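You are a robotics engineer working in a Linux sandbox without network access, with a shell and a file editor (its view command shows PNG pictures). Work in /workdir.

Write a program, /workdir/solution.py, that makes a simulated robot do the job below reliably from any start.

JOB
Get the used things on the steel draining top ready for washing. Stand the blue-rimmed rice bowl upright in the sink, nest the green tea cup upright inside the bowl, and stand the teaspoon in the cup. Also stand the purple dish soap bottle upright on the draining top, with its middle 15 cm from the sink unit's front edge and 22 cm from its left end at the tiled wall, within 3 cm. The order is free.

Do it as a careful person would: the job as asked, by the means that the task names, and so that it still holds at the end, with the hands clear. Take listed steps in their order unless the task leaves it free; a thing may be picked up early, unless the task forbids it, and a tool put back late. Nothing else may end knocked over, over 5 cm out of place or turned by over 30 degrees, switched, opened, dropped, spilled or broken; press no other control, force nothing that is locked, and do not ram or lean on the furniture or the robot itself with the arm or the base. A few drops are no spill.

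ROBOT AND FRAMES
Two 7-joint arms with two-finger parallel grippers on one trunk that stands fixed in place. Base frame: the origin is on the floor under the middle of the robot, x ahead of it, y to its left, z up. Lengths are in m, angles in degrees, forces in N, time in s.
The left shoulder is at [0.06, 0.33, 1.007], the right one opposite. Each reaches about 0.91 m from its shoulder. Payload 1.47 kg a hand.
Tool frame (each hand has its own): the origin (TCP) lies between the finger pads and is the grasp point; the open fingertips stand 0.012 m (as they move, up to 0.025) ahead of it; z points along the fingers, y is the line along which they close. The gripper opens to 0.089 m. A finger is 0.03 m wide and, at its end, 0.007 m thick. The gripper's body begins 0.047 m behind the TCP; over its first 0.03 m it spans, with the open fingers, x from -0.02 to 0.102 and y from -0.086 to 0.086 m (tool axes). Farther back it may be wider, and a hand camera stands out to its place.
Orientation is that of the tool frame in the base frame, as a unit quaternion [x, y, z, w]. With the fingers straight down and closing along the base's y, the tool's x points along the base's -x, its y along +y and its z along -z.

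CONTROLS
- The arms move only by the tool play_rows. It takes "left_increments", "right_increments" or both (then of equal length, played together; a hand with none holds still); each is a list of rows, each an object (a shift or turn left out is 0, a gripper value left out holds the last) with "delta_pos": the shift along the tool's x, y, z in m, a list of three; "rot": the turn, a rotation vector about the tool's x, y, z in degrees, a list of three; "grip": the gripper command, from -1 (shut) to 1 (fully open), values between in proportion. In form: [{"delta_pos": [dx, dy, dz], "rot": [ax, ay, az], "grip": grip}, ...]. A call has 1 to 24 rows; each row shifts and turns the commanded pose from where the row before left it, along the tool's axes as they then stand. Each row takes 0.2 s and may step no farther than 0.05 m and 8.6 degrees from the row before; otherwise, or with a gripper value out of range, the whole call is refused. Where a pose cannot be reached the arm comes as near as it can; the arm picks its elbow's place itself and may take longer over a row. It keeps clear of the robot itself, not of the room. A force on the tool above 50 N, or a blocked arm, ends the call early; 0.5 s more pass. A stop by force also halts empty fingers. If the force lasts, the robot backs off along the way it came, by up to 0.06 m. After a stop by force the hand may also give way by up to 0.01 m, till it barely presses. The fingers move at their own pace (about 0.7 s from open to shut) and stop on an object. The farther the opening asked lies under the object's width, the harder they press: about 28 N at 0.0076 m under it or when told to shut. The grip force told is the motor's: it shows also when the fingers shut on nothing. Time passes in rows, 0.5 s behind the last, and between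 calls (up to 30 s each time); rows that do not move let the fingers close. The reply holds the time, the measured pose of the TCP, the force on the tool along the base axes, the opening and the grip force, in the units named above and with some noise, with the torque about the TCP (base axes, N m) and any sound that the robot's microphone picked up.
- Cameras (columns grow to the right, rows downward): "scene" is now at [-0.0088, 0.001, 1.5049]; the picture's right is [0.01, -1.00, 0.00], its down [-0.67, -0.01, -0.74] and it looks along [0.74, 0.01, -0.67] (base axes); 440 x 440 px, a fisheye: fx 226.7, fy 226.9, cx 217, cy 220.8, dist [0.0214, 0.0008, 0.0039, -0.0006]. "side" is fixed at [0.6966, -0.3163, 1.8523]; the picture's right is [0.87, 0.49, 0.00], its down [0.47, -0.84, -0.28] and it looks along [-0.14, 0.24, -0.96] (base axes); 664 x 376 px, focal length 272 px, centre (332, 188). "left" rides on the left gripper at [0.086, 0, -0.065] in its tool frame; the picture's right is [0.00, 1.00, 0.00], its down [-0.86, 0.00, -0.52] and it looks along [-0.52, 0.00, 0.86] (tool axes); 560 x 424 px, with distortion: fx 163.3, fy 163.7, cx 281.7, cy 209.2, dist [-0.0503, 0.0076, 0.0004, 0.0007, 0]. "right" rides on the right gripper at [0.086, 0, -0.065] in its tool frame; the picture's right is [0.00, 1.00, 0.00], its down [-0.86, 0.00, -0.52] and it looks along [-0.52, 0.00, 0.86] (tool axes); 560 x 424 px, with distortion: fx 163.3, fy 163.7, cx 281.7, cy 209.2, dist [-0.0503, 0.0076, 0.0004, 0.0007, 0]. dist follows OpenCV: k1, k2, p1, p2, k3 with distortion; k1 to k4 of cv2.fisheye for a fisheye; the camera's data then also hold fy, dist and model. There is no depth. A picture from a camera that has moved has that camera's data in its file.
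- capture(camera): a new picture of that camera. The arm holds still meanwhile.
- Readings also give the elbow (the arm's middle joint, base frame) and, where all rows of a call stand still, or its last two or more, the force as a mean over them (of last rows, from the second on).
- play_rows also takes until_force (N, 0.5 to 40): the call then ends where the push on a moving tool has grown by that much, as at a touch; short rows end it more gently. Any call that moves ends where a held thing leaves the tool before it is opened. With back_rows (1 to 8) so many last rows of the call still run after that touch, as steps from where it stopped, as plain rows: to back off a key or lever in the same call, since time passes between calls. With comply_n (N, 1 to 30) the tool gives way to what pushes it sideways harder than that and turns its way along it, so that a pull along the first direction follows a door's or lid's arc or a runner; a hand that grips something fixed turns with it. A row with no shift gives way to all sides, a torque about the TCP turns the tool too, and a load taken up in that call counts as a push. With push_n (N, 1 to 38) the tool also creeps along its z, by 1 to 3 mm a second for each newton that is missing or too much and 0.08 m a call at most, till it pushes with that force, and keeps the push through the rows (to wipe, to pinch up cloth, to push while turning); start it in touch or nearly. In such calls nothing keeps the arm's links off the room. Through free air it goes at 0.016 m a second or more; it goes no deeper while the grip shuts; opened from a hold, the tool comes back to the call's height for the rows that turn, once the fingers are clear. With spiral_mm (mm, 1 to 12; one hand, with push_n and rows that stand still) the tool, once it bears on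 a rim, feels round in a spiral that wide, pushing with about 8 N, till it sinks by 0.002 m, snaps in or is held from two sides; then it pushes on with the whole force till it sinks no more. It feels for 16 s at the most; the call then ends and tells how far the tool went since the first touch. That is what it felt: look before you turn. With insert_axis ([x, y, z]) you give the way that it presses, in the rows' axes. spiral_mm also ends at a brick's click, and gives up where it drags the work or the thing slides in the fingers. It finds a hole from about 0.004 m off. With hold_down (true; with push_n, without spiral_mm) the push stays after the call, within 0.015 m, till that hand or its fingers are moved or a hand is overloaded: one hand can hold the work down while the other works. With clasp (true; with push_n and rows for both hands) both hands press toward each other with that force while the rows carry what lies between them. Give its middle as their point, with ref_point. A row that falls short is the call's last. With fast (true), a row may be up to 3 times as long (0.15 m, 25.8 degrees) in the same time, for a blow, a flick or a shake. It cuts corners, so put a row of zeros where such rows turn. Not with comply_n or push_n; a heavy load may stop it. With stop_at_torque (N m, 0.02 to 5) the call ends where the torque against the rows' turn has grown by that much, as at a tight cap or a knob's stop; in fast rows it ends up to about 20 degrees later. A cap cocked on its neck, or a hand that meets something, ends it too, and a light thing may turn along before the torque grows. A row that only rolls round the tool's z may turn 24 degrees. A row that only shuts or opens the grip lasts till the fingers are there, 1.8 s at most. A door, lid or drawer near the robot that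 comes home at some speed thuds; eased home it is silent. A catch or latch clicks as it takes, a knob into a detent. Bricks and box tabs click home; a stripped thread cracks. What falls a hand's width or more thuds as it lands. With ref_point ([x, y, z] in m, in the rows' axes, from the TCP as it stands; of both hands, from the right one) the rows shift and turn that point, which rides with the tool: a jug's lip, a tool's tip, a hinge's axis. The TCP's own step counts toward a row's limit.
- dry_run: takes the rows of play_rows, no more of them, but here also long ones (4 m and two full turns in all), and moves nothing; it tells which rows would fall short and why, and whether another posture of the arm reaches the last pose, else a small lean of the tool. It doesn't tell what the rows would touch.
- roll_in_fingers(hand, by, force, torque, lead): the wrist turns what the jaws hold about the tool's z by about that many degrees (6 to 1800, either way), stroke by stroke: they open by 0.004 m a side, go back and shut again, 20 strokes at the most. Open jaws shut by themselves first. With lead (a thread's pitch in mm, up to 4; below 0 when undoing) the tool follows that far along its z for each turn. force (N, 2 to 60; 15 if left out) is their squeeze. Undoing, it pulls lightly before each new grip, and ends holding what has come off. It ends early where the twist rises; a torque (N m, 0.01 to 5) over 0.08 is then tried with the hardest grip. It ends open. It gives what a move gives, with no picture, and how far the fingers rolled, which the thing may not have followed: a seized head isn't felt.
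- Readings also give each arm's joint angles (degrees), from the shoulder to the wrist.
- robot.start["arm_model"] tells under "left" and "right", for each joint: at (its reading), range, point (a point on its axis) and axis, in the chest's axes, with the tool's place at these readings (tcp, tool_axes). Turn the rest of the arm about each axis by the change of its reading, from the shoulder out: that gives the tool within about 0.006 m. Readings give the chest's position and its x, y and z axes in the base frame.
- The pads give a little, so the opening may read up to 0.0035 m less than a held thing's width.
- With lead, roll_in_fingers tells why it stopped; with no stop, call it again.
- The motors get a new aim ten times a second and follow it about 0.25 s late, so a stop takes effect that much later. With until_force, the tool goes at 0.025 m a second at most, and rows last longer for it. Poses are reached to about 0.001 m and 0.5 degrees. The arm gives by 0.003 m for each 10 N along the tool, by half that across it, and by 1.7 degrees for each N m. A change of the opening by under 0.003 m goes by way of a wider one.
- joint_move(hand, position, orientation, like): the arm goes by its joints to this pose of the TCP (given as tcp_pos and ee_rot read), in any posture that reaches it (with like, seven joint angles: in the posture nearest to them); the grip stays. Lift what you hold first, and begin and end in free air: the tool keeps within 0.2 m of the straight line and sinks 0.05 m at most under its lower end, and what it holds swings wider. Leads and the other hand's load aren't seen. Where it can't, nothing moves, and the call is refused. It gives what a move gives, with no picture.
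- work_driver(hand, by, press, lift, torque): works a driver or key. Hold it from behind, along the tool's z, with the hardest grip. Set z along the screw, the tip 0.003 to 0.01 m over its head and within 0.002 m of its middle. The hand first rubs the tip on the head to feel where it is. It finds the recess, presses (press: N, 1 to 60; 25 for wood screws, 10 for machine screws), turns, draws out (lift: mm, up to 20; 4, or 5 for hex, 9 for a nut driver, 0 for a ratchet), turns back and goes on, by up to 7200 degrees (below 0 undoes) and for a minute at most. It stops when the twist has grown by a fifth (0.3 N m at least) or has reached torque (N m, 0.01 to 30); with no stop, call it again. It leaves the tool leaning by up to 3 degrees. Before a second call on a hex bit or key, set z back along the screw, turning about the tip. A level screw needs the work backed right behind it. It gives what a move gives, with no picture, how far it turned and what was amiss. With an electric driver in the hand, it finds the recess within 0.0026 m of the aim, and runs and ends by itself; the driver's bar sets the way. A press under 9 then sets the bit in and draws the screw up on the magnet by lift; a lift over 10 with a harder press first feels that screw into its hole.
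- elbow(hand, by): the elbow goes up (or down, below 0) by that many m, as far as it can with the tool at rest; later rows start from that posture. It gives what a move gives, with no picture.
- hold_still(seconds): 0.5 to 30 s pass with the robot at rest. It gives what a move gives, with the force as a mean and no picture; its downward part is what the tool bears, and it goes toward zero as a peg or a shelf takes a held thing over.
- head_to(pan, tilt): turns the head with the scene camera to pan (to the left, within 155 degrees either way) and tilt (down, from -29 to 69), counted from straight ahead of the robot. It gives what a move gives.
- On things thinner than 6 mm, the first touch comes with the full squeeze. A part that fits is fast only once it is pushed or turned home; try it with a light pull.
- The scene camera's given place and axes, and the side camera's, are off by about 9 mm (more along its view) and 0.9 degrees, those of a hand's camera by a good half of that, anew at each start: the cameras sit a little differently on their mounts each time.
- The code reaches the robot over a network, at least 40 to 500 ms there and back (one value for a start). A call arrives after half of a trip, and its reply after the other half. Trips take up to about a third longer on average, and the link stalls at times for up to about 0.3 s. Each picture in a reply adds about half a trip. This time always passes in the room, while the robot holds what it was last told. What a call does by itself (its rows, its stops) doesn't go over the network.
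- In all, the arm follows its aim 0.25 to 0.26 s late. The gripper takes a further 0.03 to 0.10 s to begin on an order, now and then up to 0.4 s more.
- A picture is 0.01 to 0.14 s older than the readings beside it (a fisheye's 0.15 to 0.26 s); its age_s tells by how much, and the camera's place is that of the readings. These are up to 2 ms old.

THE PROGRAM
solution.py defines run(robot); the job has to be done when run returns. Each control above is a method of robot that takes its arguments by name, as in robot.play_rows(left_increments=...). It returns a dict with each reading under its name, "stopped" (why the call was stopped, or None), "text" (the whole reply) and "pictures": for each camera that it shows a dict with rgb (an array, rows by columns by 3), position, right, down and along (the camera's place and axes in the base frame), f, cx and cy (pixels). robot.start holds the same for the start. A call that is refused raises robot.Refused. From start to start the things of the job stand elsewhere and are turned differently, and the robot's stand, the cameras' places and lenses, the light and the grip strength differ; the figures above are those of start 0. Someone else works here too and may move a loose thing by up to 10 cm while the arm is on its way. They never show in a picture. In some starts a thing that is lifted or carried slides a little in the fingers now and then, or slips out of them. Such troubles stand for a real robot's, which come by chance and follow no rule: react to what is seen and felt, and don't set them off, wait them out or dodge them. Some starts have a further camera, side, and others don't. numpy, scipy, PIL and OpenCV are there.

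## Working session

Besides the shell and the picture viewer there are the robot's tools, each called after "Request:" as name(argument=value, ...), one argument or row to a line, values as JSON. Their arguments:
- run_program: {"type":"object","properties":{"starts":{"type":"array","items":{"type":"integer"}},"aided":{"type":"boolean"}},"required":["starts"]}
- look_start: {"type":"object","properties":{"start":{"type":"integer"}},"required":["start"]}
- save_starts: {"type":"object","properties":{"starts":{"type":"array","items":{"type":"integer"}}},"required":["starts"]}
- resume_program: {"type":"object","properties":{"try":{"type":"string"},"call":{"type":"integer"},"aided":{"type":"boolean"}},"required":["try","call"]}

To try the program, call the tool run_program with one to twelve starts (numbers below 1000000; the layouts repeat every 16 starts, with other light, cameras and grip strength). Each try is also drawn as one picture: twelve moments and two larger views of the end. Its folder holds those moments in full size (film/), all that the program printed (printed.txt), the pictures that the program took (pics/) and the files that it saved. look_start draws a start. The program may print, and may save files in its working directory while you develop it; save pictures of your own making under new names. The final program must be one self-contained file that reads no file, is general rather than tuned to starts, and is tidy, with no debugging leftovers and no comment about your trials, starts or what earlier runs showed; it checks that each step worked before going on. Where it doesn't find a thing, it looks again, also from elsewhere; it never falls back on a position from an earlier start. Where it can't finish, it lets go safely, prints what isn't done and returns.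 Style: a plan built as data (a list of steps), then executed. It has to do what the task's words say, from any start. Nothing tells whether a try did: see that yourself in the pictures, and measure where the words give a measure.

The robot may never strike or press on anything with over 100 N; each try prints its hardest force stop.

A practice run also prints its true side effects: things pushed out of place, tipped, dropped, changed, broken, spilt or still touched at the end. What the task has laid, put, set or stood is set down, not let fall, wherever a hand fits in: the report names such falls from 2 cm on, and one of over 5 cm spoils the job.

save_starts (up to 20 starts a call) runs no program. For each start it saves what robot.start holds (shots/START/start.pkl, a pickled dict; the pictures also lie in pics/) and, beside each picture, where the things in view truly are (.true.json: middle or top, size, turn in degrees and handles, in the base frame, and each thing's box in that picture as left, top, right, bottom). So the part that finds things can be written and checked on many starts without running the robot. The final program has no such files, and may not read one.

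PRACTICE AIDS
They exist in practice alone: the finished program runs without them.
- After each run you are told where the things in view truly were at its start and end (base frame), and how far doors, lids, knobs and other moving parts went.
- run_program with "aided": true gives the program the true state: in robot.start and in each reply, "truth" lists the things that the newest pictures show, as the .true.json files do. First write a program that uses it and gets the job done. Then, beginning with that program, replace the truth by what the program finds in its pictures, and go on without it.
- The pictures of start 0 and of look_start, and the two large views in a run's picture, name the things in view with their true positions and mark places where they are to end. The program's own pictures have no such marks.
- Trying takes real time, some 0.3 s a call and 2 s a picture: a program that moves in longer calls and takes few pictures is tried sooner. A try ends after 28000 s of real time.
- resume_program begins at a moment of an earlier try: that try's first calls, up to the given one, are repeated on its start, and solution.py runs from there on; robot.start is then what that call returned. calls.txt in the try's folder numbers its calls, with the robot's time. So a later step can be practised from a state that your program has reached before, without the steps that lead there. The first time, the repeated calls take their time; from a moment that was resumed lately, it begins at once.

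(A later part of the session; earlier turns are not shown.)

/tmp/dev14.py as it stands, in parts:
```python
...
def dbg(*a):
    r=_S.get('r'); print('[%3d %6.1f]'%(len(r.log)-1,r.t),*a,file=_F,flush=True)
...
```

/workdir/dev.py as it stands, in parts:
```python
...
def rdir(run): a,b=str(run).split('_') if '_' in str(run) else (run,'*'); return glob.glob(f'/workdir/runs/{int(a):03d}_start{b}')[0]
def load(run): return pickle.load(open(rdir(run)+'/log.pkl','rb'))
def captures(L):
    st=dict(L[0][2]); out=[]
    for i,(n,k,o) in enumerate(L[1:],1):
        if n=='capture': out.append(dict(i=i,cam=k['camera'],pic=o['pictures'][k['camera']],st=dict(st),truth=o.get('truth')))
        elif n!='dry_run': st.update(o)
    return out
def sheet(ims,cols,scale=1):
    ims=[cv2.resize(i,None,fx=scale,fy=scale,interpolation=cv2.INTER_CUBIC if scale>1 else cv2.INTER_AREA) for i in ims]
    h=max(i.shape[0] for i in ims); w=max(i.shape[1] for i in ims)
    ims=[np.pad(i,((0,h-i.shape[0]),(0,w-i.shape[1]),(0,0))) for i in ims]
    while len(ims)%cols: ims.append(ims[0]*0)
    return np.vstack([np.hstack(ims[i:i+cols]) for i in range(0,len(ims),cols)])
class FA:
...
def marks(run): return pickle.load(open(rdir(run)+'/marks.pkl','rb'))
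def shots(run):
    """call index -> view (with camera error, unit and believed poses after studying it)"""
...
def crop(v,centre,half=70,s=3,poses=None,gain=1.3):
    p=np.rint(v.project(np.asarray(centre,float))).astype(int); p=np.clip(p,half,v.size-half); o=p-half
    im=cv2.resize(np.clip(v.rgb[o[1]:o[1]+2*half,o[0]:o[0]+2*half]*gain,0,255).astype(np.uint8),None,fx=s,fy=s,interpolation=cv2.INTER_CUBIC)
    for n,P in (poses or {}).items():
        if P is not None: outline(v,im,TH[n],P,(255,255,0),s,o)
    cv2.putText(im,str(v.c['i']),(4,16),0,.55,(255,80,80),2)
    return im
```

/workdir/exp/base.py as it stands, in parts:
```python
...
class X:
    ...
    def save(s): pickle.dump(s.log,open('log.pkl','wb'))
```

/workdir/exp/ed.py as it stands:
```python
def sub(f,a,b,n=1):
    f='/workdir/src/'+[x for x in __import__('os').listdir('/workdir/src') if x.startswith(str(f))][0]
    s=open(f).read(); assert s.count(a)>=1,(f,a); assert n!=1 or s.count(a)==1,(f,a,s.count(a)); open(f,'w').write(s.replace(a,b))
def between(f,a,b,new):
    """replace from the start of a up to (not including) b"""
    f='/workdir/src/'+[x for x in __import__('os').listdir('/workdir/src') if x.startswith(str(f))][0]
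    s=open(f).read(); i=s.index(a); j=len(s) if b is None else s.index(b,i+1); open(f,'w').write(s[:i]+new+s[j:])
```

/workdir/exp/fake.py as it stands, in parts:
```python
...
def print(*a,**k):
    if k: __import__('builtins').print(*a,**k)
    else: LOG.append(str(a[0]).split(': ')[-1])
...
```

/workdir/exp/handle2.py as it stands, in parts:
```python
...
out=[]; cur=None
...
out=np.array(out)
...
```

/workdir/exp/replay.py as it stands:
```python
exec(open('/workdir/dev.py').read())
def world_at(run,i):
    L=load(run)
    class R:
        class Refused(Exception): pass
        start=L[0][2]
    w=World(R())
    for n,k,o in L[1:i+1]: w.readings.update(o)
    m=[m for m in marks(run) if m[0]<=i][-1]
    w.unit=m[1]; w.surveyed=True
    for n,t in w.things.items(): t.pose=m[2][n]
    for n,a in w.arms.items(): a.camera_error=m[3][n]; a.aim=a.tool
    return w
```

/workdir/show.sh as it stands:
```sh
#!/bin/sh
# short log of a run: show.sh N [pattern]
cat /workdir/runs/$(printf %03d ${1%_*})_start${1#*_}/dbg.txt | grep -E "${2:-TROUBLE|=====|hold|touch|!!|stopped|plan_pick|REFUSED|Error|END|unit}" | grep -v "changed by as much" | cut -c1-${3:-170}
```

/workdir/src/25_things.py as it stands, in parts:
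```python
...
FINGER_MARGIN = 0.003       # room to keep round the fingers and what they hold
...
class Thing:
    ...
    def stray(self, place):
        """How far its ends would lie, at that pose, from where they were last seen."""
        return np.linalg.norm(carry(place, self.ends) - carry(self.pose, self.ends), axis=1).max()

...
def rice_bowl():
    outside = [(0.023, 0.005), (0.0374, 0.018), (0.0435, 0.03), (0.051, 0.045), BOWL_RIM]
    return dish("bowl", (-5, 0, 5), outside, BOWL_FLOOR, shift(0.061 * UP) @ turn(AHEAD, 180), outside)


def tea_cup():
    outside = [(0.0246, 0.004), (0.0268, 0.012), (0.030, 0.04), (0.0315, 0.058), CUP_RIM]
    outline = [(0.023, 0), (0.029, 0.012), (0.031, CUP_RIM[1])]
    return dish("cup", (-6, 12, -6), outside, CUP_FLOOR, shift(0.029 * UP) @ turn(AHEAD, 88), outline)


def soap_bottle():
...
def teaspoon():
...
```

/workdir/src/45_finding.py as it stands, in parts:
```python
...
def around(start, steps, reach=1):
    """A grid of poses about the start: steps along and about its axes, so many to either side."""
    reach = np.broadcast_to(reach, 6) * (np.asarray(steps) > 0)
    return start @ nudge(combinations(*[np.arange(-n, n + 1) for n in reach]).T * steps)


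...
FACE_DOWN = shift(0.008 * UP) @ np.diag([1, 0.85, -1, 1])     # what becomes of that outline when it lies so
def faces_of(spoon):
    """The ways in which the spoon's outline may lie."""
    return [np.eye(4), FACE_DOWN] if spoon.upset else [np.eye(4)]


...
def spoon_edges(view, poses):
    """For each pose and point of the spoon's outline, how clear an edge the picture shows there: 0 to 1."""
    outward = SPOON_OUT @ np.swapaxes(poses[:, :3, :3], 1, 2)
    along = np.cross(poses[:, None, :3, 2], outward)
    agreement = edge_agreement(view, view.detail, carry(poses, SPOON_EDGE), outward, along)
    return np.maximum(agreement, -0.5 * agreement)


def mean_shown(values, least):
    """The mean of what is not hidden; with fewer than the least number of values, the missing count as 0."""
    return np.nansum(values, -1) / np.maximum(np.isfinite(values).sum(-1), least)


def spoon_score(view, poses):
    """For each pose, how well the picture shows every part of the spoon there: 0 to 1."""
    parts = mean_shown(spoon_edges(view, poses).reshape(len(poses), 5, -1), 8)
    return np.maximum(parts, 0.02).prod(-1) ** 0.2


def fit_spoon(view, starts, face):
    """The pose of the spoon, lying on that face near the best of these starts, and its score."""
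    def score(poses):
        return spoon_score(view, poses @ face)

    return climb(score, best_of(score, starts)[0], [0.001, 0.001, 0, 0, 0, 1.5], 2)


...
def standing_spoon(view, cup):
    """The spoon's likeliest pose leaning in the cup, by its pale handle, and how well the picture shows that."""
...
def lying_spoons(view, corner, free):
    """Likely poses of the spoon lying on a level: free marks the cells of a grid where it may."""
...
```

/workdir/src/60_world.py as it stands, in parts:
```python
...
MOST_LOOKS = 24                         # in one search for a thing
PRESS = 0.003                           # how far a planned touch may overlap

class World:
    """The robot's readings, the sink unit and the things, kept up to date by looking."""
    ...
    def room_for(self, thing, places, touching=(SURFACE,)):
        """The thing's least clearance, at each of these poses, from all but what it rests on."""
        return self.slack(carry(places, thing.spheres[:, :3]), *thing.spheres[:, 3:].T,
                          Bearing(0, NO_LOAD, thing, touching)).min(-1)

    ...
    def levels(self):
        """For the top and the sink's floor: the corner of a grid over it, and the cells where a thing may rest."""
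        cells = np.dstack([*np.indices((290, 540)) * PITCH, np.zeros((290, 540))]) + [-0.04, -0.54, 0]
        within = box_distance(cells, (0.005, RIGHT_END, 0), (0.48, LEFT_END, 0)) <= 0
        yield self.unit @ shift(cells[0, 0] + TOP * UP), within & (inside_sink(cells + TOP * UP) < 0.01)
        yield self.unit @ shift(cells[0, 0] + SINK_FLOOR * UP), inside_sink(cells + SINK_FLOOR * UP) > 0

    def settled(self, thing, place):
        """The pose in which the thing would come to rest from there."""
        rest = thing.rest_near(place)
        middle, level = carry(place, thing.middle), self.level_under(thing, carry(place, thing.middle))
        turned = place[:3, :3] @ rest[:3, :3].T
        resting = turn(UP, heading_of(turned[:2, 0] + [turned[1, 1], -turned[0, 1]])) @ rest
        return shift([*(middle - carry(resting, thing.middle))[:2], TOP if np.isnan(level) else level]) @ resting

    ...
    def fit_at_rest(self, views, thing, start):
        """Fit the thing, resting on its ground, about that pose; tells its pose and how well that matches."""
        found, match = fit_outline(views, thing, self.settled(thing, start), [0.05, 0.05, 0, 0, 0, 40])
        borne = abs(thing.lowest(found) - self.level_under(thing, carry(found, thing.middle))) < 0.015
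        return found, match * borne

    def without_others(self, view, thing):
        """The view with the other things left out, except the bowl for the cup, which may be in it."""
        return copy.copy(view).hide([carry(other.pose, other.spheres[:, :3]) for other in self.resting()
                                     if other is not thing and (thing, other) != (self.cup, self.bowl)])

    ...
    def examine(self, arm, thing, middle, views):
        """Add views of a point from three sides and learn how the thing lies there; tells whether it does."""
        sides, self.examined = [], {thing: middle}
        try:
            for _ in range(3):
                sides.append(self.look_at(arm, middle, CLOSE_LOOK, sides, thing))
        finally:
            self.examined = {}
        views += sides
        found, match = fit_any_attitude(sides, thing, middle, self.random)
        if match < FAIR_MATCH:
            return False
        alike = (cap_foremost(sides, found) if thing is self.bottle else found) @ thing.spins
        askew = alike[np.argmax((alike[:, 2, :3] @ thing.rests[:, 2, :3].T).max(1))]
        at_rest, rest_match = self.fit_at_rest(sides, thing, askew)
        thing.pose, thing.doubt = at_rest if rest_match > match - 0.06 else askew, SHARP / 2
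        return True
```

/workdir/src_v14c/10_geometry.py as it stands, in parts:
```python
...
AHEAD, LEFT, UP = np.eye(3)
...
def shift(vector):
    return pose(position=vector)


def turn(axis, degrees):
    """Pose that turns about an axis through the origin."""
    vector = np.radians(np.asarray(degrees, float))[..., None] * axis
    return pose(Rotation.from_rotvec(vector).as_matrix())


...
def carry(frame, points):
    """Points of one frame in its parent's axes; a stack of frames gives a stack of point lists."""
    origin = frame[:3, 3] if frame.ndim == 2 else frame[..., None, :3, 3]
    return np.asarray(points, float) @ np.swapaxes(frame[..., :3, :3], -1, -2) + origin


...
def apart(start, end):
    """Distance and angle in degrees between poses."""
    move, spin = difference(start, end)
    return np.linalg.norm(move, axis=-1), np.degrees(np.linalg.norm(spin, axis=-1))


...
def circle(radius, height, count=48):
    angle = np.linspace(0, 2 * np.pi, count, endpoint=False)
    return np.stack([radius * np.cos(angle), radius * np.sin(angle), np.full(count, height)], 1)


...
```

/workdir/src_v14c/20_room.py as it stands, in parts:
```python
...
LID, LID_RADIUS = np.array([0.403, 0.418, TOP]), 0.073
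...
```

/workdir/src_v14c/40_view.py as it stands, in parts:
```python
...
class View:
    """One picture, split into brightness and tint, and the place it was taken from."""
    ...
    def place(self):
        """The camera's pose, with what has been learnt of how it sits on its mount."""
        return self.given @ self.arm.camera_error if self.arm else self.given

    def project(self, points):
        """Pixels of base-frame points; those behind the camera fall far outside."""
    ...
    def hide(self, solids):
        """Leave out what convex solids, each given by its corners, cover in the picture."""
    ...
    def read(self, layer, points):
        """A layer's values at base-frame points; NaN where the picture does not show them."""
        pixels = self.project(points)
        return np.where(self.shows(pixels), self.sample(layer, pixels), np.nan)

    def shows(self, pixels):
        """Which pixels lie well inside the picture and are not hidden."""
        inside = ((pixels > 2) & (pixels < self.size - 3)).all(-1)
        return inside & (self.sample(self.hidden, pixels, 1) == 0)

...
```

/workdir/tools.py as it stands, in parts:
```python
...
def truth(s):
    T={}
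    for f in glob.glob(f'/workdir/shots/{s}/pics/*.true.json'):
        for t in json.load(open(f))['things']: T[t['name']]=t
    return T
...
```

```bash
cd /workdir && md5sum solution.py final_v14.py && sed -n '60,90p' dev.py; ./show.sh 34_200 'study|spoon|find' 150 | awk -F'[][ ]+' '$2>=236 && $2<=470' | grep -v 'bottle' | head -40
```

```text
48b654c5eb13aa6990a20c40dbd3b9cd  solution.py
48b654c5eb13aa6990a20c40dbd3b9cd  final_v14.py
    for v in views_of(run):
        i=v.c['i']; m=M.get(i) or M[min(k for k in M if k>=i)]
        if v.arm:
            a=FA(v.arm.name); a.camera_error=m[3][a.name]; a.st=v.c['st']; v.arm=a
        v.unit,v.poses=m[1],m[2]; t=v.c['truth'] or []
        v.truth={x['name']:x for x in (t['things'] if isinstance(t,dict) else t)}; out[i]=v
    return out
TH={t.name:t for t in (rice_bowl(),tea_cup(),soap_bottle(),teaspoon())}
def outline(v,im,th,P,col,s=1,off=(0,0)):
    if th.name=='spoon':
        for k in range(4): draw3(v,im,carry(P,SPOON_EDGE[12*k:12*k+12]),col,s,False,off)
    else:
        c,_=silhouette(carry(inverse(v.place)@P,th.look(inverse(v.place)@P).hull)); draw3(v,im,carry(v.place,c),col,s,True,off)
def crop(v,centre,half=70,s=3,poses=None,gain=1.3):
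    p=np.rint(v.project(np.asarray(centre,float))).astype(int); p=np.clip(p,half,v.size-half); o=p-half
    im=cv2.resize(np.clip(v.rgb[o[1]:o[1]+2*half,o[0]:o[0]+2*half]*gain,0,255).astype(np.uint8),None,fx=s,fy=s,interpolation=cv2.INTER_CUBIC)
    for n,P in (poses or {}).items():
        if P is not None: outline(v,im,TH[n],P,(255,255,0),s,o)
    cv2.putText(im,str(v.c['i']),(4,16),0,.55,(255,80,80),2)
    return im
[241  482.9] study None False 0.4s
[241  482.9]       spoon [0.517, -0.1314, 0.803] h81 t70 dinf err [-0.6, -1.6, 3.0] true yaw 81.0 tilt 66
[241  482.9] hold spoon 0.80 open 0.0092 in grip [-2.4, -0.7, 1.0] [0.6, -1.5, -0.4]
[245  491.1] study None False 0.6s
[245  491.1]       spoon [0.5174, -0.1328, 0.7288] h79 t68 dinf err [-1.2, -2.0, 2.0] true yaw 78.0 tilt 64
[245  491.1] hold spoon 0.23 open 0.0092 in grip [-2.4, -0.7, 1.0] [0.6, -1.5, -0.4]
[253  505.5] study spoon False 4.5s
[253  505.5]       spoon [0.517, -0.1308, 0.7118] h79 t68 dinf err [-0.6, -1.0, 2.0] true yaw 77.0 tilt 63
[256  513.5] study spoon True 0.3s
[256  513.5]       spoon [0.5268, -0.1344, 0.7096] h89 t60 d6.4 err [8.8, -4.8, 0.1] true yaw 77.0 tilt 63
[256  513.5] ===== stand the spoon in the cup True
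[273  542.4] study None False 0.3s
[307  624.3]       spoon [0.515, -0.1343, 0.7116] h72 t63 d5.9 err [-2.3, -4.7, 1.9] true yaw 77.0 tilt 63
[326  677.7]       spoon [0.5539, -0.1056, 0.7143] h167 t68 d3.5 err [33.2, 21.9, 4.5] true yaw 77.0 tilt 63
[334  690.8]       spoon [0.5149, -0.1304, 0.7082] h69 t58 d5.9 err [-2.2, -1.0, -1.2] true yaw 77.0 tilt 63
[352  733.0]       spoon [0.5122, -0.1343, 0.7128] h81 t65 d4.7 err [-5.4, -4.6, 3.1] true yaw 77.0 tilt 63
[359  743.3] study None False 0.2s
[365  759.0] study None False 0.2s
[368  765.7] study None False 0.3s
[407  843.8] study None False 0.3s
[414  862.6] study None False 0.2s
[418  870.9] study None False 0.3s
[431  889.7] study bowl True 0.2s
[434  892.6] study spoon False 3.6s
[437  899.7] study spoon False 3.4s
[442  911.9] study spoon False 3.4s
[446  921.6] study spoon False 3.7s
[450  931.0] study spoon False 3.4s
[454  939.1] study spoon False 3.4s
[457  946.5] study spoon False 3.9s
[461  955.5] study spoon False 3.9s
[465  966.9] study spoon False 3.5s
[468  973.3] study spoon False 3.8s
```

```bash
cd /workdir && cat > /tmp/t2.py <<'E'
exec(open('/workdir/exp/replay.py').read())
ims=[]
for run,lo,c in (('34_200',434,(0.513,-0.098,0.71)),('34_201',208,(0.49,-0.095,0.70)),('34_205',249,(0.445,-0.125,0.65))):
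    S=shots(run); ks=[k for k in S if k>=lo][:40]
    ks=[k for k in ks if S[k].shows(S[k].project(np.array(c)))]
    ks=sorted(sorted(ks,key=lambda k: np.linalg.norm(S[k].place[:3,3]-c))[:7]) if run!='34_200' else ks[:7]
    for k in ks:
        ims.append(crop(S[k],c,half=60,s=2))
        if run=='34_200': print(k, S[k].place[:3,3], round(standing_spoon(S[k],S[k].poses['cup'])[1],2), S[k].poses['spoon'] is not None, {n:t['centre'] for n,t in S[k].truth.items() if n=='teaspoon'})
    print(run,ks, S[ks[-1]].truth.get('teaspoon'))
save('t',sheet(ims,7))
E
python /tmp/t2.py
```

```text
Traceback (most recent call last):
  File "/tmp/t2.py", line 5, in <module>
    ks=[k for k in ks if S[k].shows(S[k].project(np.array(c)))]
                         ~~~~~~~~~~^^^^^^^^^^^^^^^^^^^^^^^^^^^
  File "/workdir/src/40_view.py", line 73, in shows
    return inside & (self.sample(self.hidden, pixels, 1) == 0)
                     ~~~~~~~~~~~^^^^^^^^^^^^^^^^^^^^^^^^
  File "/workdir/src/40_view.py", line 63, in sample
    return ndimage.map_coordinates(layer, where, order=1, cval=outside, output=np.float32)
           ~~~~~~~~~~~~~~~~~~~~~~~^^^^^^^^^^^^^^^^^^^^^^^^^^^^^^^^^^^^^^^^^^^^^^^^^^^^^^^^
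RuntimeError: input and output rank must be > 0
```

View /workdir/pics/t.png

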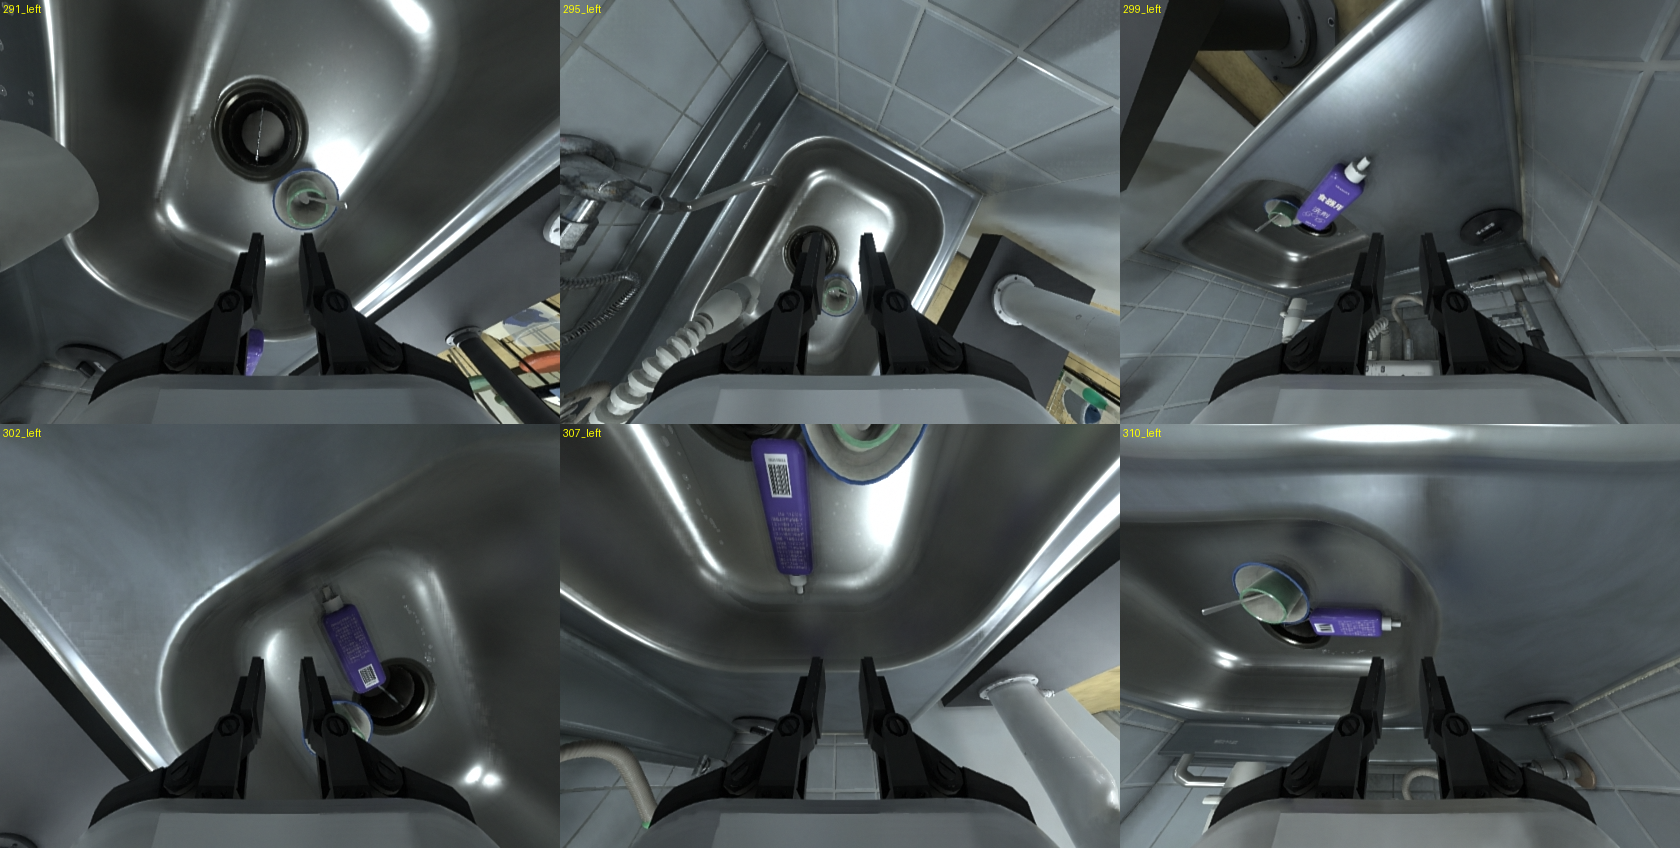

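```bash
cd /workdir && sed -i 's/S\[k\].project(np.array(c)))\]/S[k].project(np.array([c])))[0]]/' /tmp/t2.py && python /tmp/t2.py
```

```text
Still running in the background as job /tmp/bash_jobs.1000/d9eda2570f11 (pid 13848).
```

```bash
cd /workdir; J=/tmp/bash_jobs.1000/d9eda2570f11; cat $J/stdout $J/stderr; cat $J/rc; free -m; ps aux --sort=-%mem | head -4 | cut -c1-160; ls -la runs/034_start20[015]/log.pkl
```

```text
bash: line 320: 13851 Killed                     python /tmp/t2.py
137
               total        used        free      shared  buff/cache   available
Mem:            3987         277        3796          13          75        3709
Swap:              0           0           0
USER       PID %CPU %MEM    VSZ   RSS TTY      STAT START   TIME COMMAND
root         1  0.3  0.3  67928 14584 ?        S<Ll Dec22   3:41 /process_api --firecracker-init --addr 0.0.0.0:2024 --max-ws-buffer-size 32768 --block-local-co
agent    13988  0.0  0.1   7112  4236 ?        R    14:59   0:00 ps aux --sort=-%mem
-rw-r--r-- 1 agent agent 147970873 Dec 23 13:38 runs/034_start200/log.pkl
-rw-r--r-- 1 agent agent 231551351 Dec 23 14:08 runs/034_start201/log.pkl
-rw-r--r-- 1 agent agent 238396045 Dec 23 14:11 runs/034_start205/log.pkl
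```

```bash
cd /workdir && cat > exp/lazy.py <<'E'
exec(open('/workdir/exp/replay.py').read())
class Shots:
    """views of a run, built on demand"""
    def __init__(s,run):
        s.C={c['i']:c for c in captures(load(run)) if c['cam'] in ('left','right')}; s.M={m[0]:m for m in marks(run)}
    def eye(s,i): return np.array(s.C[i]['pic']['position'])
    def __getitem__(s,i):
        c=s.C[i]; m=s.M.get(i) or s.M[min(k for k in s.M if k>=i)]
        a=FA(c['cam']); a.camera_error=m[3][a.name]; a.st=c['st']; v=View(c['pic'],a); v.rgb=c['pic']['rgb']; v.c=c
        v.unit,v.poses=m[1],m[2]; t=c['truth'] or []
        v.truth={x['name']:x for x in (t['things'] if isinstance(t,dict) else t)}; return v
E
cat > /tmp/t2.py <<'E'
exec(open('/workdir/exp/lazy.py').read())
ims=[]
for run,lo,c in (('34_200',434,(0.513,-0.098,0.71)),('34_201',208,(0.49,-0.095,0.70)),('34_205',249,(0.445,-0.125,0.65))):
    S=Shots(run); ks=[k for k in S.C if k>=lo][:30]
    ks=sorted(sorted(ks,key=lambda k: np.linalg.norm(S.eye(k)-c))[:7]) if run!='34_200' else ks[:7]
    for k in ks:
        v=S[k]; ims.append(crop(v,c,half=55,s=2))
        if run=='34_200': print(k, v.place[:3,3], round(standing_spoon(v,v.poses['cup'])[1],2), v.poses['spoon'] is not None)
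    print(run,ks, v.truth.get('teaspoon'),flush=True); del S
save('t',sheet(ims,7))
E
(ulimit -v 3000000; timeout 120 python /tmp/t2.py)
```

```text
434 [ 0.5095 -0.1383  0.9328] 0.31 True
437 [ 0.3453 -0.1274  0.931 ] 0.27 True
442 [0.5147 0.037  0.9317] 0.38 True
446 [0.558  0.2981 1.0999] 0.32 False
450 [ 0.5716 -0.1201  1.0536] 0.29 False
454 [ 0.603  -0.2857  1.1659] 0.27 False
457 [ 0.3918 -0.2816  0.8781] 0.55 False
34_200 [434, 437, 442, 446, 450, 454, 457] {'name': 'teaspoon', 'centre': [0.506, -0.089, 0.71], 'size': [0.129, 0.024, 0.007], 'yaw': -38.0, 'tilt': 125, 'foot_top_z': [0.654, 0.765]}
34_201 [212, 215, 219, 236, 278, 282, 293] {'name': 'teaspoon', 'centre': [0.462, -0.088, 0.704], 'size': [0.129, 0.024, 0.007], 'yaw': 27.0, 'tilt': 77, 'foot_top_z': [0.674, 0.735]}
34_205 [253, 256, 260, 281, 327, 330, 334] {'name': 'teaspoon', 'centre': [0.431, -0.14, 0.643], 'size': [0.129, 0.024, 0.007], 'yaw': 95.0, 'tilt': 180, 'foot_top_z': [0.64, 0.647]}
```

View /workdir/pics/t.png

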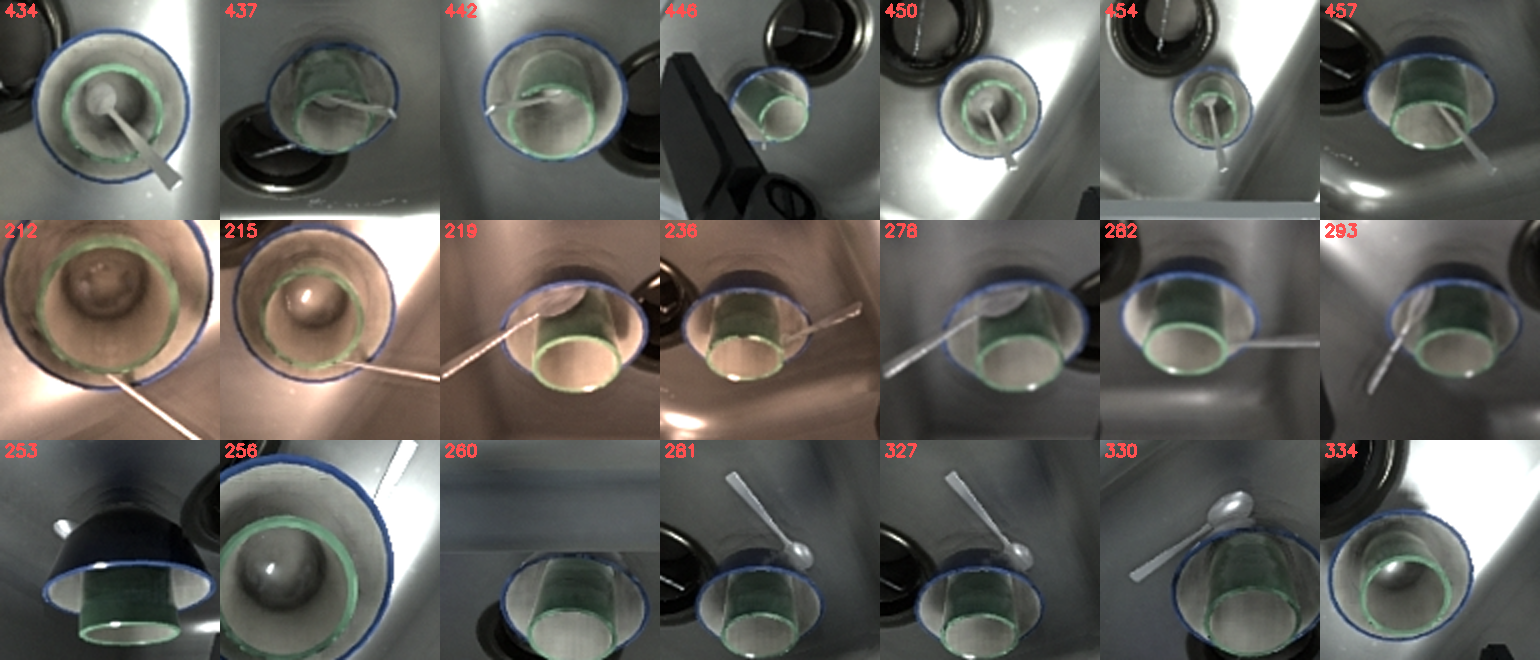

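```bash
cd /workdir && cat > /tmp/t3.py <<'E'
exec(open('/workdir/exp/lazy.py').read())
ims=[]
S=Shots('34_205'); sp=teaspoon(); sp.upset=True
T=shift([0.431,-0.14,0.64])@turn(UP,95)
for k in [k for k in S.C if 249<=k<=345]:
    v=S[k]; w=World.__new__(World); w.unit=v.unit; w.arms={}; w.things={t.name:t for t in (rice_bowl(),tea_cup(),soap_bottle(),sp)}
    w.bowl,w.cup,w.bottle,w.spoon=w.things.values()
    for n,t in w.things.items(): t.pose=v.poses[n]
    bare=w.without_others(v,sp)
    res=[fit_spoon(bare,around(T,[0.002,0.002,0,0,0,3],[3,3,0,0,0,2]),f) for f in faces_of(sp)]
    P,sc=res[1]; parts=mean_shown(spoon_edges(bare,(P@FACE_DOWN)[None]).reshape(5,-1),8); shown=np.isfinite(spoon_edges(bare,(P@FACE_DOWN)[None]).reshape(5,-1)).sum(-1)
    lv=list(w.levels())[1]; c=lying_spoons(bare,*lv); d=[(apart(x,T)[0]+apart(x,T)[1]/2000) for x in c]
    print(k,np.round(v.place[:3,3],2),'up %.2f down %.2f'%(res[0][1],sc),parts.round(2),shown,'cand',(int(np.argmin(d)),round(min(d),3)) if d else None,flush=True)
    if sc>0.45: ims.append(crop(v,T[:3,3],half=50,s=3,poses={'spoon':P@FACE_DOWN}))
del S
ims=ims[:5]; S=Shots('34_200')
for k in (434,437,442,457,461):
    v=S[k]; P,sc=standing_spoon(v,v.poses['cup']); print(k,sc,carry(P,sp.middle)); ims.append(crop(v,(0.513,-0.098,0.71),half=50,s=3,poses={'spoon':P}))
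save('t',sheet(ims,5))
E
(ulimit -v 3000000; timeout 200 python /tmp/t3.py)
```

```text
253 [0.55 0.09 0.77] up 0.13 down 0.16 [0.   0.   0.92 0.34 0.87] [0 0 8 5 8] cand (1, np.float64(0.096))
256 [ 0.49 -0.13  0.87] up 0.15 down 0.15 [0.66 0.6  0.   0.   0.49] [6 6 0 0 4] cand (7, np.float64(0.211))
260 [ 0.28 -0.07  0.87] up 0.08 down 0.08 [0.19 0.2  0.01 0.1  0.06] [12 12 12 12 12] cand (1, np.float64(0.204))
263 [0.58 0.25 1.09] up 0.13 down 0.14 [0.   0.   0.71 0.21 0.86] [0 0 6 3 8] cand (0, np.float64(0.174))
266 [ 0.51 -0.02  1.05] up 0.13 down 0.12 [0.46 0.34 0.   0.   0.43] [4 3 0 0 4] cand (7, np.float64(0.229))
270 [ 0.56 -0.3   1.1 ] up 0.06 down 0.05 [0.15 0.21 0.   0.   0.  ] [8 8 0 0 4] cand (6, np.float64(0.155))
274 [0.33 0.13 0.94] up 0.42 down 0.41 [0.55 0.18 0.64 0.36 0.53] [ 5  2 12  7 12] cand (0, np.float64(0.002))
278 [ 0.31 -0.31  0.94] up 0.51 down 0.72 [0.88 0.97 0.92 0.28 0.89] [12 12 12  3 10] cand (0, np.float64(0.008))
281 [ 0.35 -0.3   0.88] up 0.46 down 0.74 [0.96 0.96 0.93 0.3  0.9 ] [12 12 12  3 10] cand (0, np.float64(0.008))
285 [ 0.17 -0.13  0.84] up 0.03 down 0.03 [0.01 0.04 0.01 0.01 0.05] [12 12 12 12 12] cand (5, np.float64(0.149))
290 [0.51 0.13 0.94] up 0.12 down 0.14 [0.   0.   0.58 0.21 0.94] [0 0 5 2 8] cand (6, np.float64(0.201))
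293 [0.6  0.13 0.94] up 0.07 down 0.10 [0.   0.   0.24 0.12 0.9 ] [0 0 2 1 8] cand (3, np.float64(0.167))
297 [0.33 0.39 1.04] up 0.17 down 0.17 [0.   0.   0.8  0.57 0.88] [ 0  0 12  6  8] cand (3, np.float64(0.197))
301 [ 0.52 -0.12  1.06] up 0.14 down 0.14 [0.56 0.52 0.   0.   0.48] [6 5 0 0 4] cand (6, np.float64(0.273))
305 [ 0.53 -0.31  1.17] up 0.15 down 0.15 [0.84 0.82 0.   0.   0.31] [9 9 0 0 4] cand (3, np.float64(0.297))
309 [0.5  0.31 1.1 ] up 0.17 down 0.18 [0.   0.   0.94 0.48 0.96] [0 0 9 4 8] cand (7, np.float64(0.155))
312 [ 0.53 -0.11  0.99] up 0.14 down 0.14 [0.57 0.47 0.   0.   0.49] [5 5 0 0 4] cand (4, np.float64(0.272))
316 [ 0.56 -0.28  1.17] up 0.06 down 0.06 [0.34 0.21 0.   0.   0.  ] [6 7 0 0 4] cand (4, np.float64(0.294))
320 [0.45 0.12 0.88] up 0.15 down 0.18 [0.   0.   0.89 0.48 0.95] [ 0  0 10  5  8] cand (6, np.float64(0.163))
324 [ 0.19 -0.1   0.94] up 0.37 down 0.32 [0.47 0.42 0.64 0.28 0.1 ] [12 12 12 10 12] cand (7, np.float64(0.1))
327 [ 0.35 -0.3   0.88] up 0.45 down 0.73 [0.9  0.97 0.92 0.29 0.89] [12 12 12  3  9] cand (0, np.float64(0.008))
330 [ 0.33 -0.04  0.88] up 0.64 down 0.71 [0.88 0.88 0.83 0.38 0.73] [12 12 12  4 12] cand (0, np.float64(0.004))
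334 [ 0.55 -0.18  0.93] up 0.06 down 0.06 [0.   0.37 0.   0.   0.21] [7 7 0 0 4] cand (7, np.float64(0.127))
338 [0.61 0.14 0.94] up 0.09 down 0.11 [0.   0.   0.34 0.11 0.87] [0 0 3 1 8] cand (4, np.float64(0.167))
341 [0.33 0.39 1.04] up 0.18 down 0.24 [0.11 0.   0.78 0.51 0.9 ] [ 1  0 12  7  8] cand (4, np.float64(0.177))
345 [ 0.51 -0.02  1.05] up 0.13 down 0.12 [0.39 0.34 0.   0.   0.49] [4 3 0 0 4] cand (7, np.float64(0.214))
434 0.30564764 [ 0.4989 -0.0823  0.7098]
437 0.27245057 [ 0.5047 -0.0789  0.7095]
442 0.37800357 [ 0.496  -0.0905  0.7095]
457 0.5527982 [ 0.5015 -0.0817  0.7095]
461 0.073975965 [ 0.5294 -0.0915  0.7098]
```

View /workdir/pics/t.png

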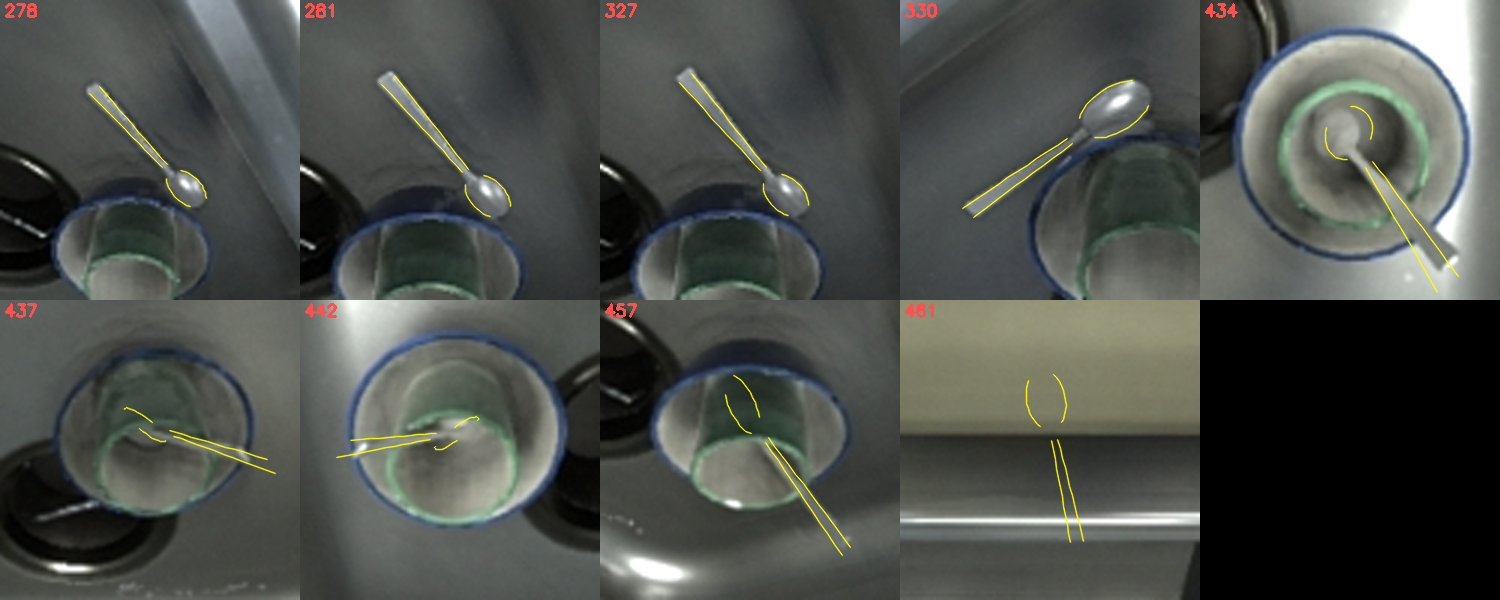

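```bash
cd /workdir && python - <<'E'
import sys; sys.path.insert(0,'exp')
from ed import *
sub(45,'''def mean_shown(values, least):
    """The mean of what is not hidden; with fewer than the least number of values, the missing count as 0."""
    return np.nansum(values, -1) / np.maximum(np.isfinite(values).sum(-1), least)
''','''def mean_shown(values, least, missing=0.0):
    """The mean of what is not hidden; fewer than the least number of values are made up to it with the missing one."""
    shown = np.isfinite(values).sum(-1)
    return (np.nansum(values, -1) + missing * np.maximum(least - shown, 0)) / np.maximum(shown, least)
''')
sub(45,'''    """For each pose, how well the picture shows every part of the spoon there: 0 to 1."""
    parts = mean_shown(spoon_edges(view, poses).reshape(len(poses), 5, -1), 8)
''','''    """For each pose, how well the picture shows every part of the spoon there: 0 to 1. A little may be hidden."""
    edges = spoon_edges(view, poses)
    mostly_shown = np.isfinite(edges).mean(-1, keepdims=True) >= 0.75
    parts = mean_shown(edges.reshape(len(poses), 5, -1), 8, missing=0.6 * mostly_shown)
''')
E
cat > /tmp/t4.py <<'E'
exec(open('/workdir/dev.py').read())
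import re
for s in range(200,206):
    M=marks(f'34_{s}'); n=0
    for l in open(rdir(f'34_{s}')+'/dbg.txt'):
        m=re.match(r'\[ *(\d+).*examine (\w+) True.* t(\d+) .*err \[(.*?)\]',l)
        if not m: continue
        i=int(m[1]); mk=[x for x in M if x[0]>i][0]
        w=World.__new__(World); w.unit=mk[1]; w.arms={}; w.examined={}; w.surveyed=True; w.things={t.name:t for t in (rice_bowl(),tea_cup(),soap_bottle(),teaspoon())}
        w.bowl,w.cup,w.bottle,w.spoon=w.things.values()
        for k,t in w.things.items(): t.pose=mk[2][k]
        th=w.things[m[2]]; n+=1
        if n<7: print(s,i,m[2],'tilt',m[3],'err z',m[4].split(',')[2],'gap %.1f'%(1000*(w.room_for(th,th.pose,())+FINGER_MARGIN)),'askew' if th.stray(w.settled(th,th.pose))>0.002 else '')
E
(ulimit -v 3000000; timeout 100 python /tmp/t4.py; timeout 200 python /tmp/t3.py | awk '$0 ~ /down/' | sed 's/\[.*up/up/; s/\[.*cand/cand/' | awk '$5>0.3')
```

```text
200 48 bowl tilt 20 err z  1.7 gap -1.7 askew
200 113 cup tilt 87 err z  3.5 gap 2.4 askew
200 295 bottle tilt 97 err z  2.6 gap 4.2 askew
200 319 bottle tilt 98 err z  4.6 gap 6.0 askew
200 346 bottle tilt 98 err z  5.1 gap 8.5 askew
200 395 bottle tilt 89 err z  2.3 gap -1.1 askew
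201 91 cup tilt 57 err z  2.8 gap -12.7 askew
201 114 cup tilt 56 err z  3.6 gap -14.5 askew
201 648 bottle tilt 1 err z  8.0 gap 7.5 askew
201 677 bottle tilt 1 err z  3.6 gap 3.1 askew
201 709 bottle tilt 0 err z  0.5 gap 0.0 
202 47 bowl tilt 0 err z  -0.5 gap 1.0 
202 68 bowl tilt 0 err z  -0.5 gap 1.0 
202 133 cup tilt 4 err z  -1.1 gap -1.3 askew
202 363 bottle tilt 91 err z  2.3 gap -7.5 askew
202 378 bottle tilt 92 err z  1.6 gap -0.7 askew
202 392 bottle tilt 90 err z  0.0 gap 0.0 
274 up 0.53 down 0.54 cand (0, np.float64(0.002))
278 up 0.74 down 0.86 cand (0, np.float64(0.008))
281 up 0.71 down 0.88 cand (0, np.float64(0.008))
324 up 0.47 down 0.35 cand (7, np.float64(0.1))
327 up 0.65 down 0.86 cand (0, np.float64(0.008))
330 up 0.76 down 0.81 cand (0, np.float64(0.004))
Traceback (most recent call last):
  File "/tmp/t4.py", line 8, in <module>
    i=int(m[1]); mk=[x for x in M if x[0]>i][0]
                    ~~~~~~~~~~~~~~~~~~~~~~~~^^^
IndexError: list index out of range
```

```bash
cd /workdir && python - <<'E'
import sys; sys.path.insert(0,'exp')
from ed import *
sub(60,'''        at_rest, rest_match = self.fit_at_rest(sides, thing, askew)
''','''        hovering = self.room_for(thing, askew, touching=()) + FINGER_MARGIN
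        askew = shift(-np.clip(hovering, 0, MOST_HOVER) * UP) @ askew
        at_rest, rest_match = self.fit_at_rest(sides, thing, askew)
''')
sub(60,'''PRESS = 0.003 ''','''MOST_HOVER = 0.008                      # by how much a pose that is fitted freely may come out too high
PRESS = 0.003 ''')
E
awk 'length>120' src/*.py; cat exp/mkresume.py exp/b_spoon.py exp/b_rest.py; ./show.sh 34_205 '.' 110 | awk -F'[][ ]+' '$2>=245 && $2<=254' | head -20
cat > /tmp/t5.py <<'E'
exec(open('/workdir/exp/lazy.py').read())
for run,lo in (('34_201',208),('34_200',434)):
    S=Shots(run); sp=teaspoon(); sp.upset=True; out=[]
    for k in [k for k in S.C if k>=lo][:24]:
        v=S[k]; w=World.__new__(World); w.unit=v.unit; w.arms={}; w.things={t.name:t for t in (rice_bowl(),tea_cup(),soap_bottle(),sp)}
        w.bowl,w.cup,w.bottle,w.spoon=w.things.values()
        for n,t in w.things.items(): t.pose=v.poses[n]
        bare=w.without_others(v,sp).hide([carry(w.unit, circle(LID_RADIUS, 0.005) + LID)])
        out.append(max([fit_spoon(bare,c[None],f)[1] for lv in w.levels() for c in lying_spoons(bare,*lv) for f in faces_of(sp)],default=0))
    print(run,np.round(sorted(out)[::-1][:8],2),flush=True); del S
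E
(ulimit -v 3000000; timeout 400 python /tmp/t5.py)
```

```text
# usage: mkresume.py RUN CALL body.py  -> solution.py that rebuilds the world as it was at that call and runs body(world)
exec(open('/workdir/dev.py').read())
run,i,body=sys.argv[1],int(sys.argv[2]),sys.argv[3]
L=load(run); st=dict(L[0][2])
for n,k,o in L[1:i+1]: st.update(o)
st={k:v for k,v in st.items() if k not in('pictures','truth','text')}
m=[m for m in marks(run) if m[0]<=i][-1]
src=''.join(open(f).read() for f in sorted(glob.glob('/workdir/src/*.py')))+open('/workdir/exp/rec.py').read()
src+='\n_START=%r\n_STATE=%r\n'%(json.loads(json.dumps(st,default=lambda a:np.asarray(a).tolist())),(m[1].tolist(),{n:P.tolist() for n,P in m[2].items() if P is not None},{n:E.tolist() for n,E in m[3].items()}))
src+=open('/workdir/exp/drag1.py').read()+open(body).read()+'\ndef _run(r): body(_main(r))\n'
open('/workdir/solution.py','w').write(src)
def body(w):
    global MOST_TRIES
    MOST_TRIES=8
    w.spoon.upset=True; w.spoon.pose=None
    print(carry_out(w,PLAN[2]))
def body(w):
    w.cup.upset=True; w.cup.doubt=np.inf
    print(carry_out(w,PLAN[1]))
[246  512.6]   !! heard: thud
[247  513.7] DROPPED spoon [0.164, -0.065, 0.931]
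[247  513.7] set_down TROUBLE Trouble the left arm did not arrive: test drop
[248  515.2] width [0.008, 0.024] -> 0.024 0.1 [0.3, 0.9, 0.7]
[251  520.0] width [0.089] -> 0.0886 0.1 [0.2, 0.3, 0.0]
[253  521.2] study spoon False 5.4s
[253  521.2]       spoon [0.4552, -0.0734, 0.648] h68 t0 dinf err [24.2, 66.6, 8.0] true yaw 95.0 tilt 180
34_201 [0.75 0.73 0.72 0.71 0.71 0.7  0.69 0.69]
34_200 [0.78 0.75 0.74 0.73 0.73 0.73 0.72 0.71]
```

```bash
cd /workdir && cat > /tmp/t5.py <<'E'
exec(open('/workdir/exp/lazy.py').read())
run,lo=sys.argv[1],int(sys.argv[2])
S=Shots(run); sp=teaspoon(); sp.upset=True; out=[]
for k in [k for k in S.C if k>=lo][:24]:
    v=S[k]; w=World.__new__(World); w.unit=v.unit; w.arms={}; w.things={t.name:t for t in (rice_bowl(),tea_cup(),soap_bottle(),sp)}
    w.bowl,w.cup,w.bottle,w.spoon=w.things.values()
    for n,t in w.things.items(): t.pose=v.poses[n]
    bare=w.without_others(v,sp).hide([carry(w.unit, circle(LID_RADIUS, 0.005) + LID)])
    fits=[(*fit_spoon(bare,c[None],f),f) for lv in w.levels() for c in lying_spoons(bare,*lv) for f in faces_of(sp)]
    for P,sc,f in sorted(fits,key=lambda x:-x[1])[:1]:
        e=spoon_edges(bare,(P@f)[None]).reshape(5,-1)
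        out.append((sc,k,np.maximum(mean_shown(e,8),.02).prod()**.2,mean_shown(e,8,0.6).round(2),np.isfinite(e).sum(-1),P[:3,3].round(2),crop(v,P[:3,3],half=40,s=3,poses={'spoon':P@f})))
out.sort(key=lambda x:-x[0])
for o in out[:6]: print(run,'%.2f call %d old %.2f'%o[:3],*o[3:6])
pickle.dump([o[-1] for o in out[:6]],open(f'/tmp/fp{run}.pkl','wb'))
E
(ulimit -v 1900000; export OMP_NUM_THREADS=1 OPENBLAS_NUM_THREADS=1; timeout 400 python /tmp/t5.py 34_200 434 & timeout 400 python /tmp/t5.py 34_201 208; wait); python - <<'E'
exec(open('/workdir/dev.py').read())
save('t',sheet(pickle.load(open('/tmp/fp34_200.pkl','rb'))+pickle.load(open('/tmp/fp34_201.pkl','rb')),6))
E
```

```text
34_200 0.78 call 515 old 0.78 [0.47 0.9  0.82 0.94 0.89] [ 8  8 12 12  8] [ 0.56 -0.41  0.64]
34_200 0.75 call 457 old 0.75 [0.94 0.49 0.95 0.95 0.55] [ 8  8 12 12  8] [ 0.82 -0.25  0.8 ]
34_200 0.74 call 505 old 0.74 [0.5  0.94 0.93 0.94 0.55] [11 10 12 12  8] [ 0.82 -0.18  0.8 ]
34_200 0.73 call 508 old 0.58 [0.82 0.92 0.72 0.89 0.44] [12 12 11  8  4] [ 0.39 -0.06  0.8 ]
34_200 0.73 call 521 old 0.70 [0.91 0.49 0.91 0.96 0.53] [ 7  7 12 12  8] [ 0.82 -0.02  0.8 ]
34_200 0.73 call 474 old 0.73 [0.53 0.9  0.81 0.9  0.58] [12 12 12 12 12] [0.78 0.02 0.8 ]
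34_201 0.75 call 244 old 0.75 [0.95 0.46 0.91 0.74 0.8 ] [12 12 12 12  8] [ 0.78 -0.14  0.8 ]
34_201 0.73 call 233 old 0.73 [0.46 0.95 0.87 0.92 0.6 ] [12 12 12 12 12] [ 0.78 -0.18  0.8 ]
34_201 0.72 call 252 old 0.69 [0.48 0.88 0.75 0.85 0.73] [ 7  7 12 12  8] [ 0.78 -0.02  0.8 ]
34_201 0.71 call 259 old 0.71 [0.9  0.97 0.87 0.47 0.5 ] [12 12 12 12 12] [0.36 0.01 0.8 ]
34_201 0.71 call 255 old 0.71 [0.84 0.88 0.64 0.81 0.46] [12 12 12 12 12] [0.78 0.01 0.8 ]
34_201 0.70 call 249 old 0.70 [0.96 0.99 0.68 0.65 0.39] [ 9  8 12 12  8] [ 0.35 -0.17  0.8 ]
```

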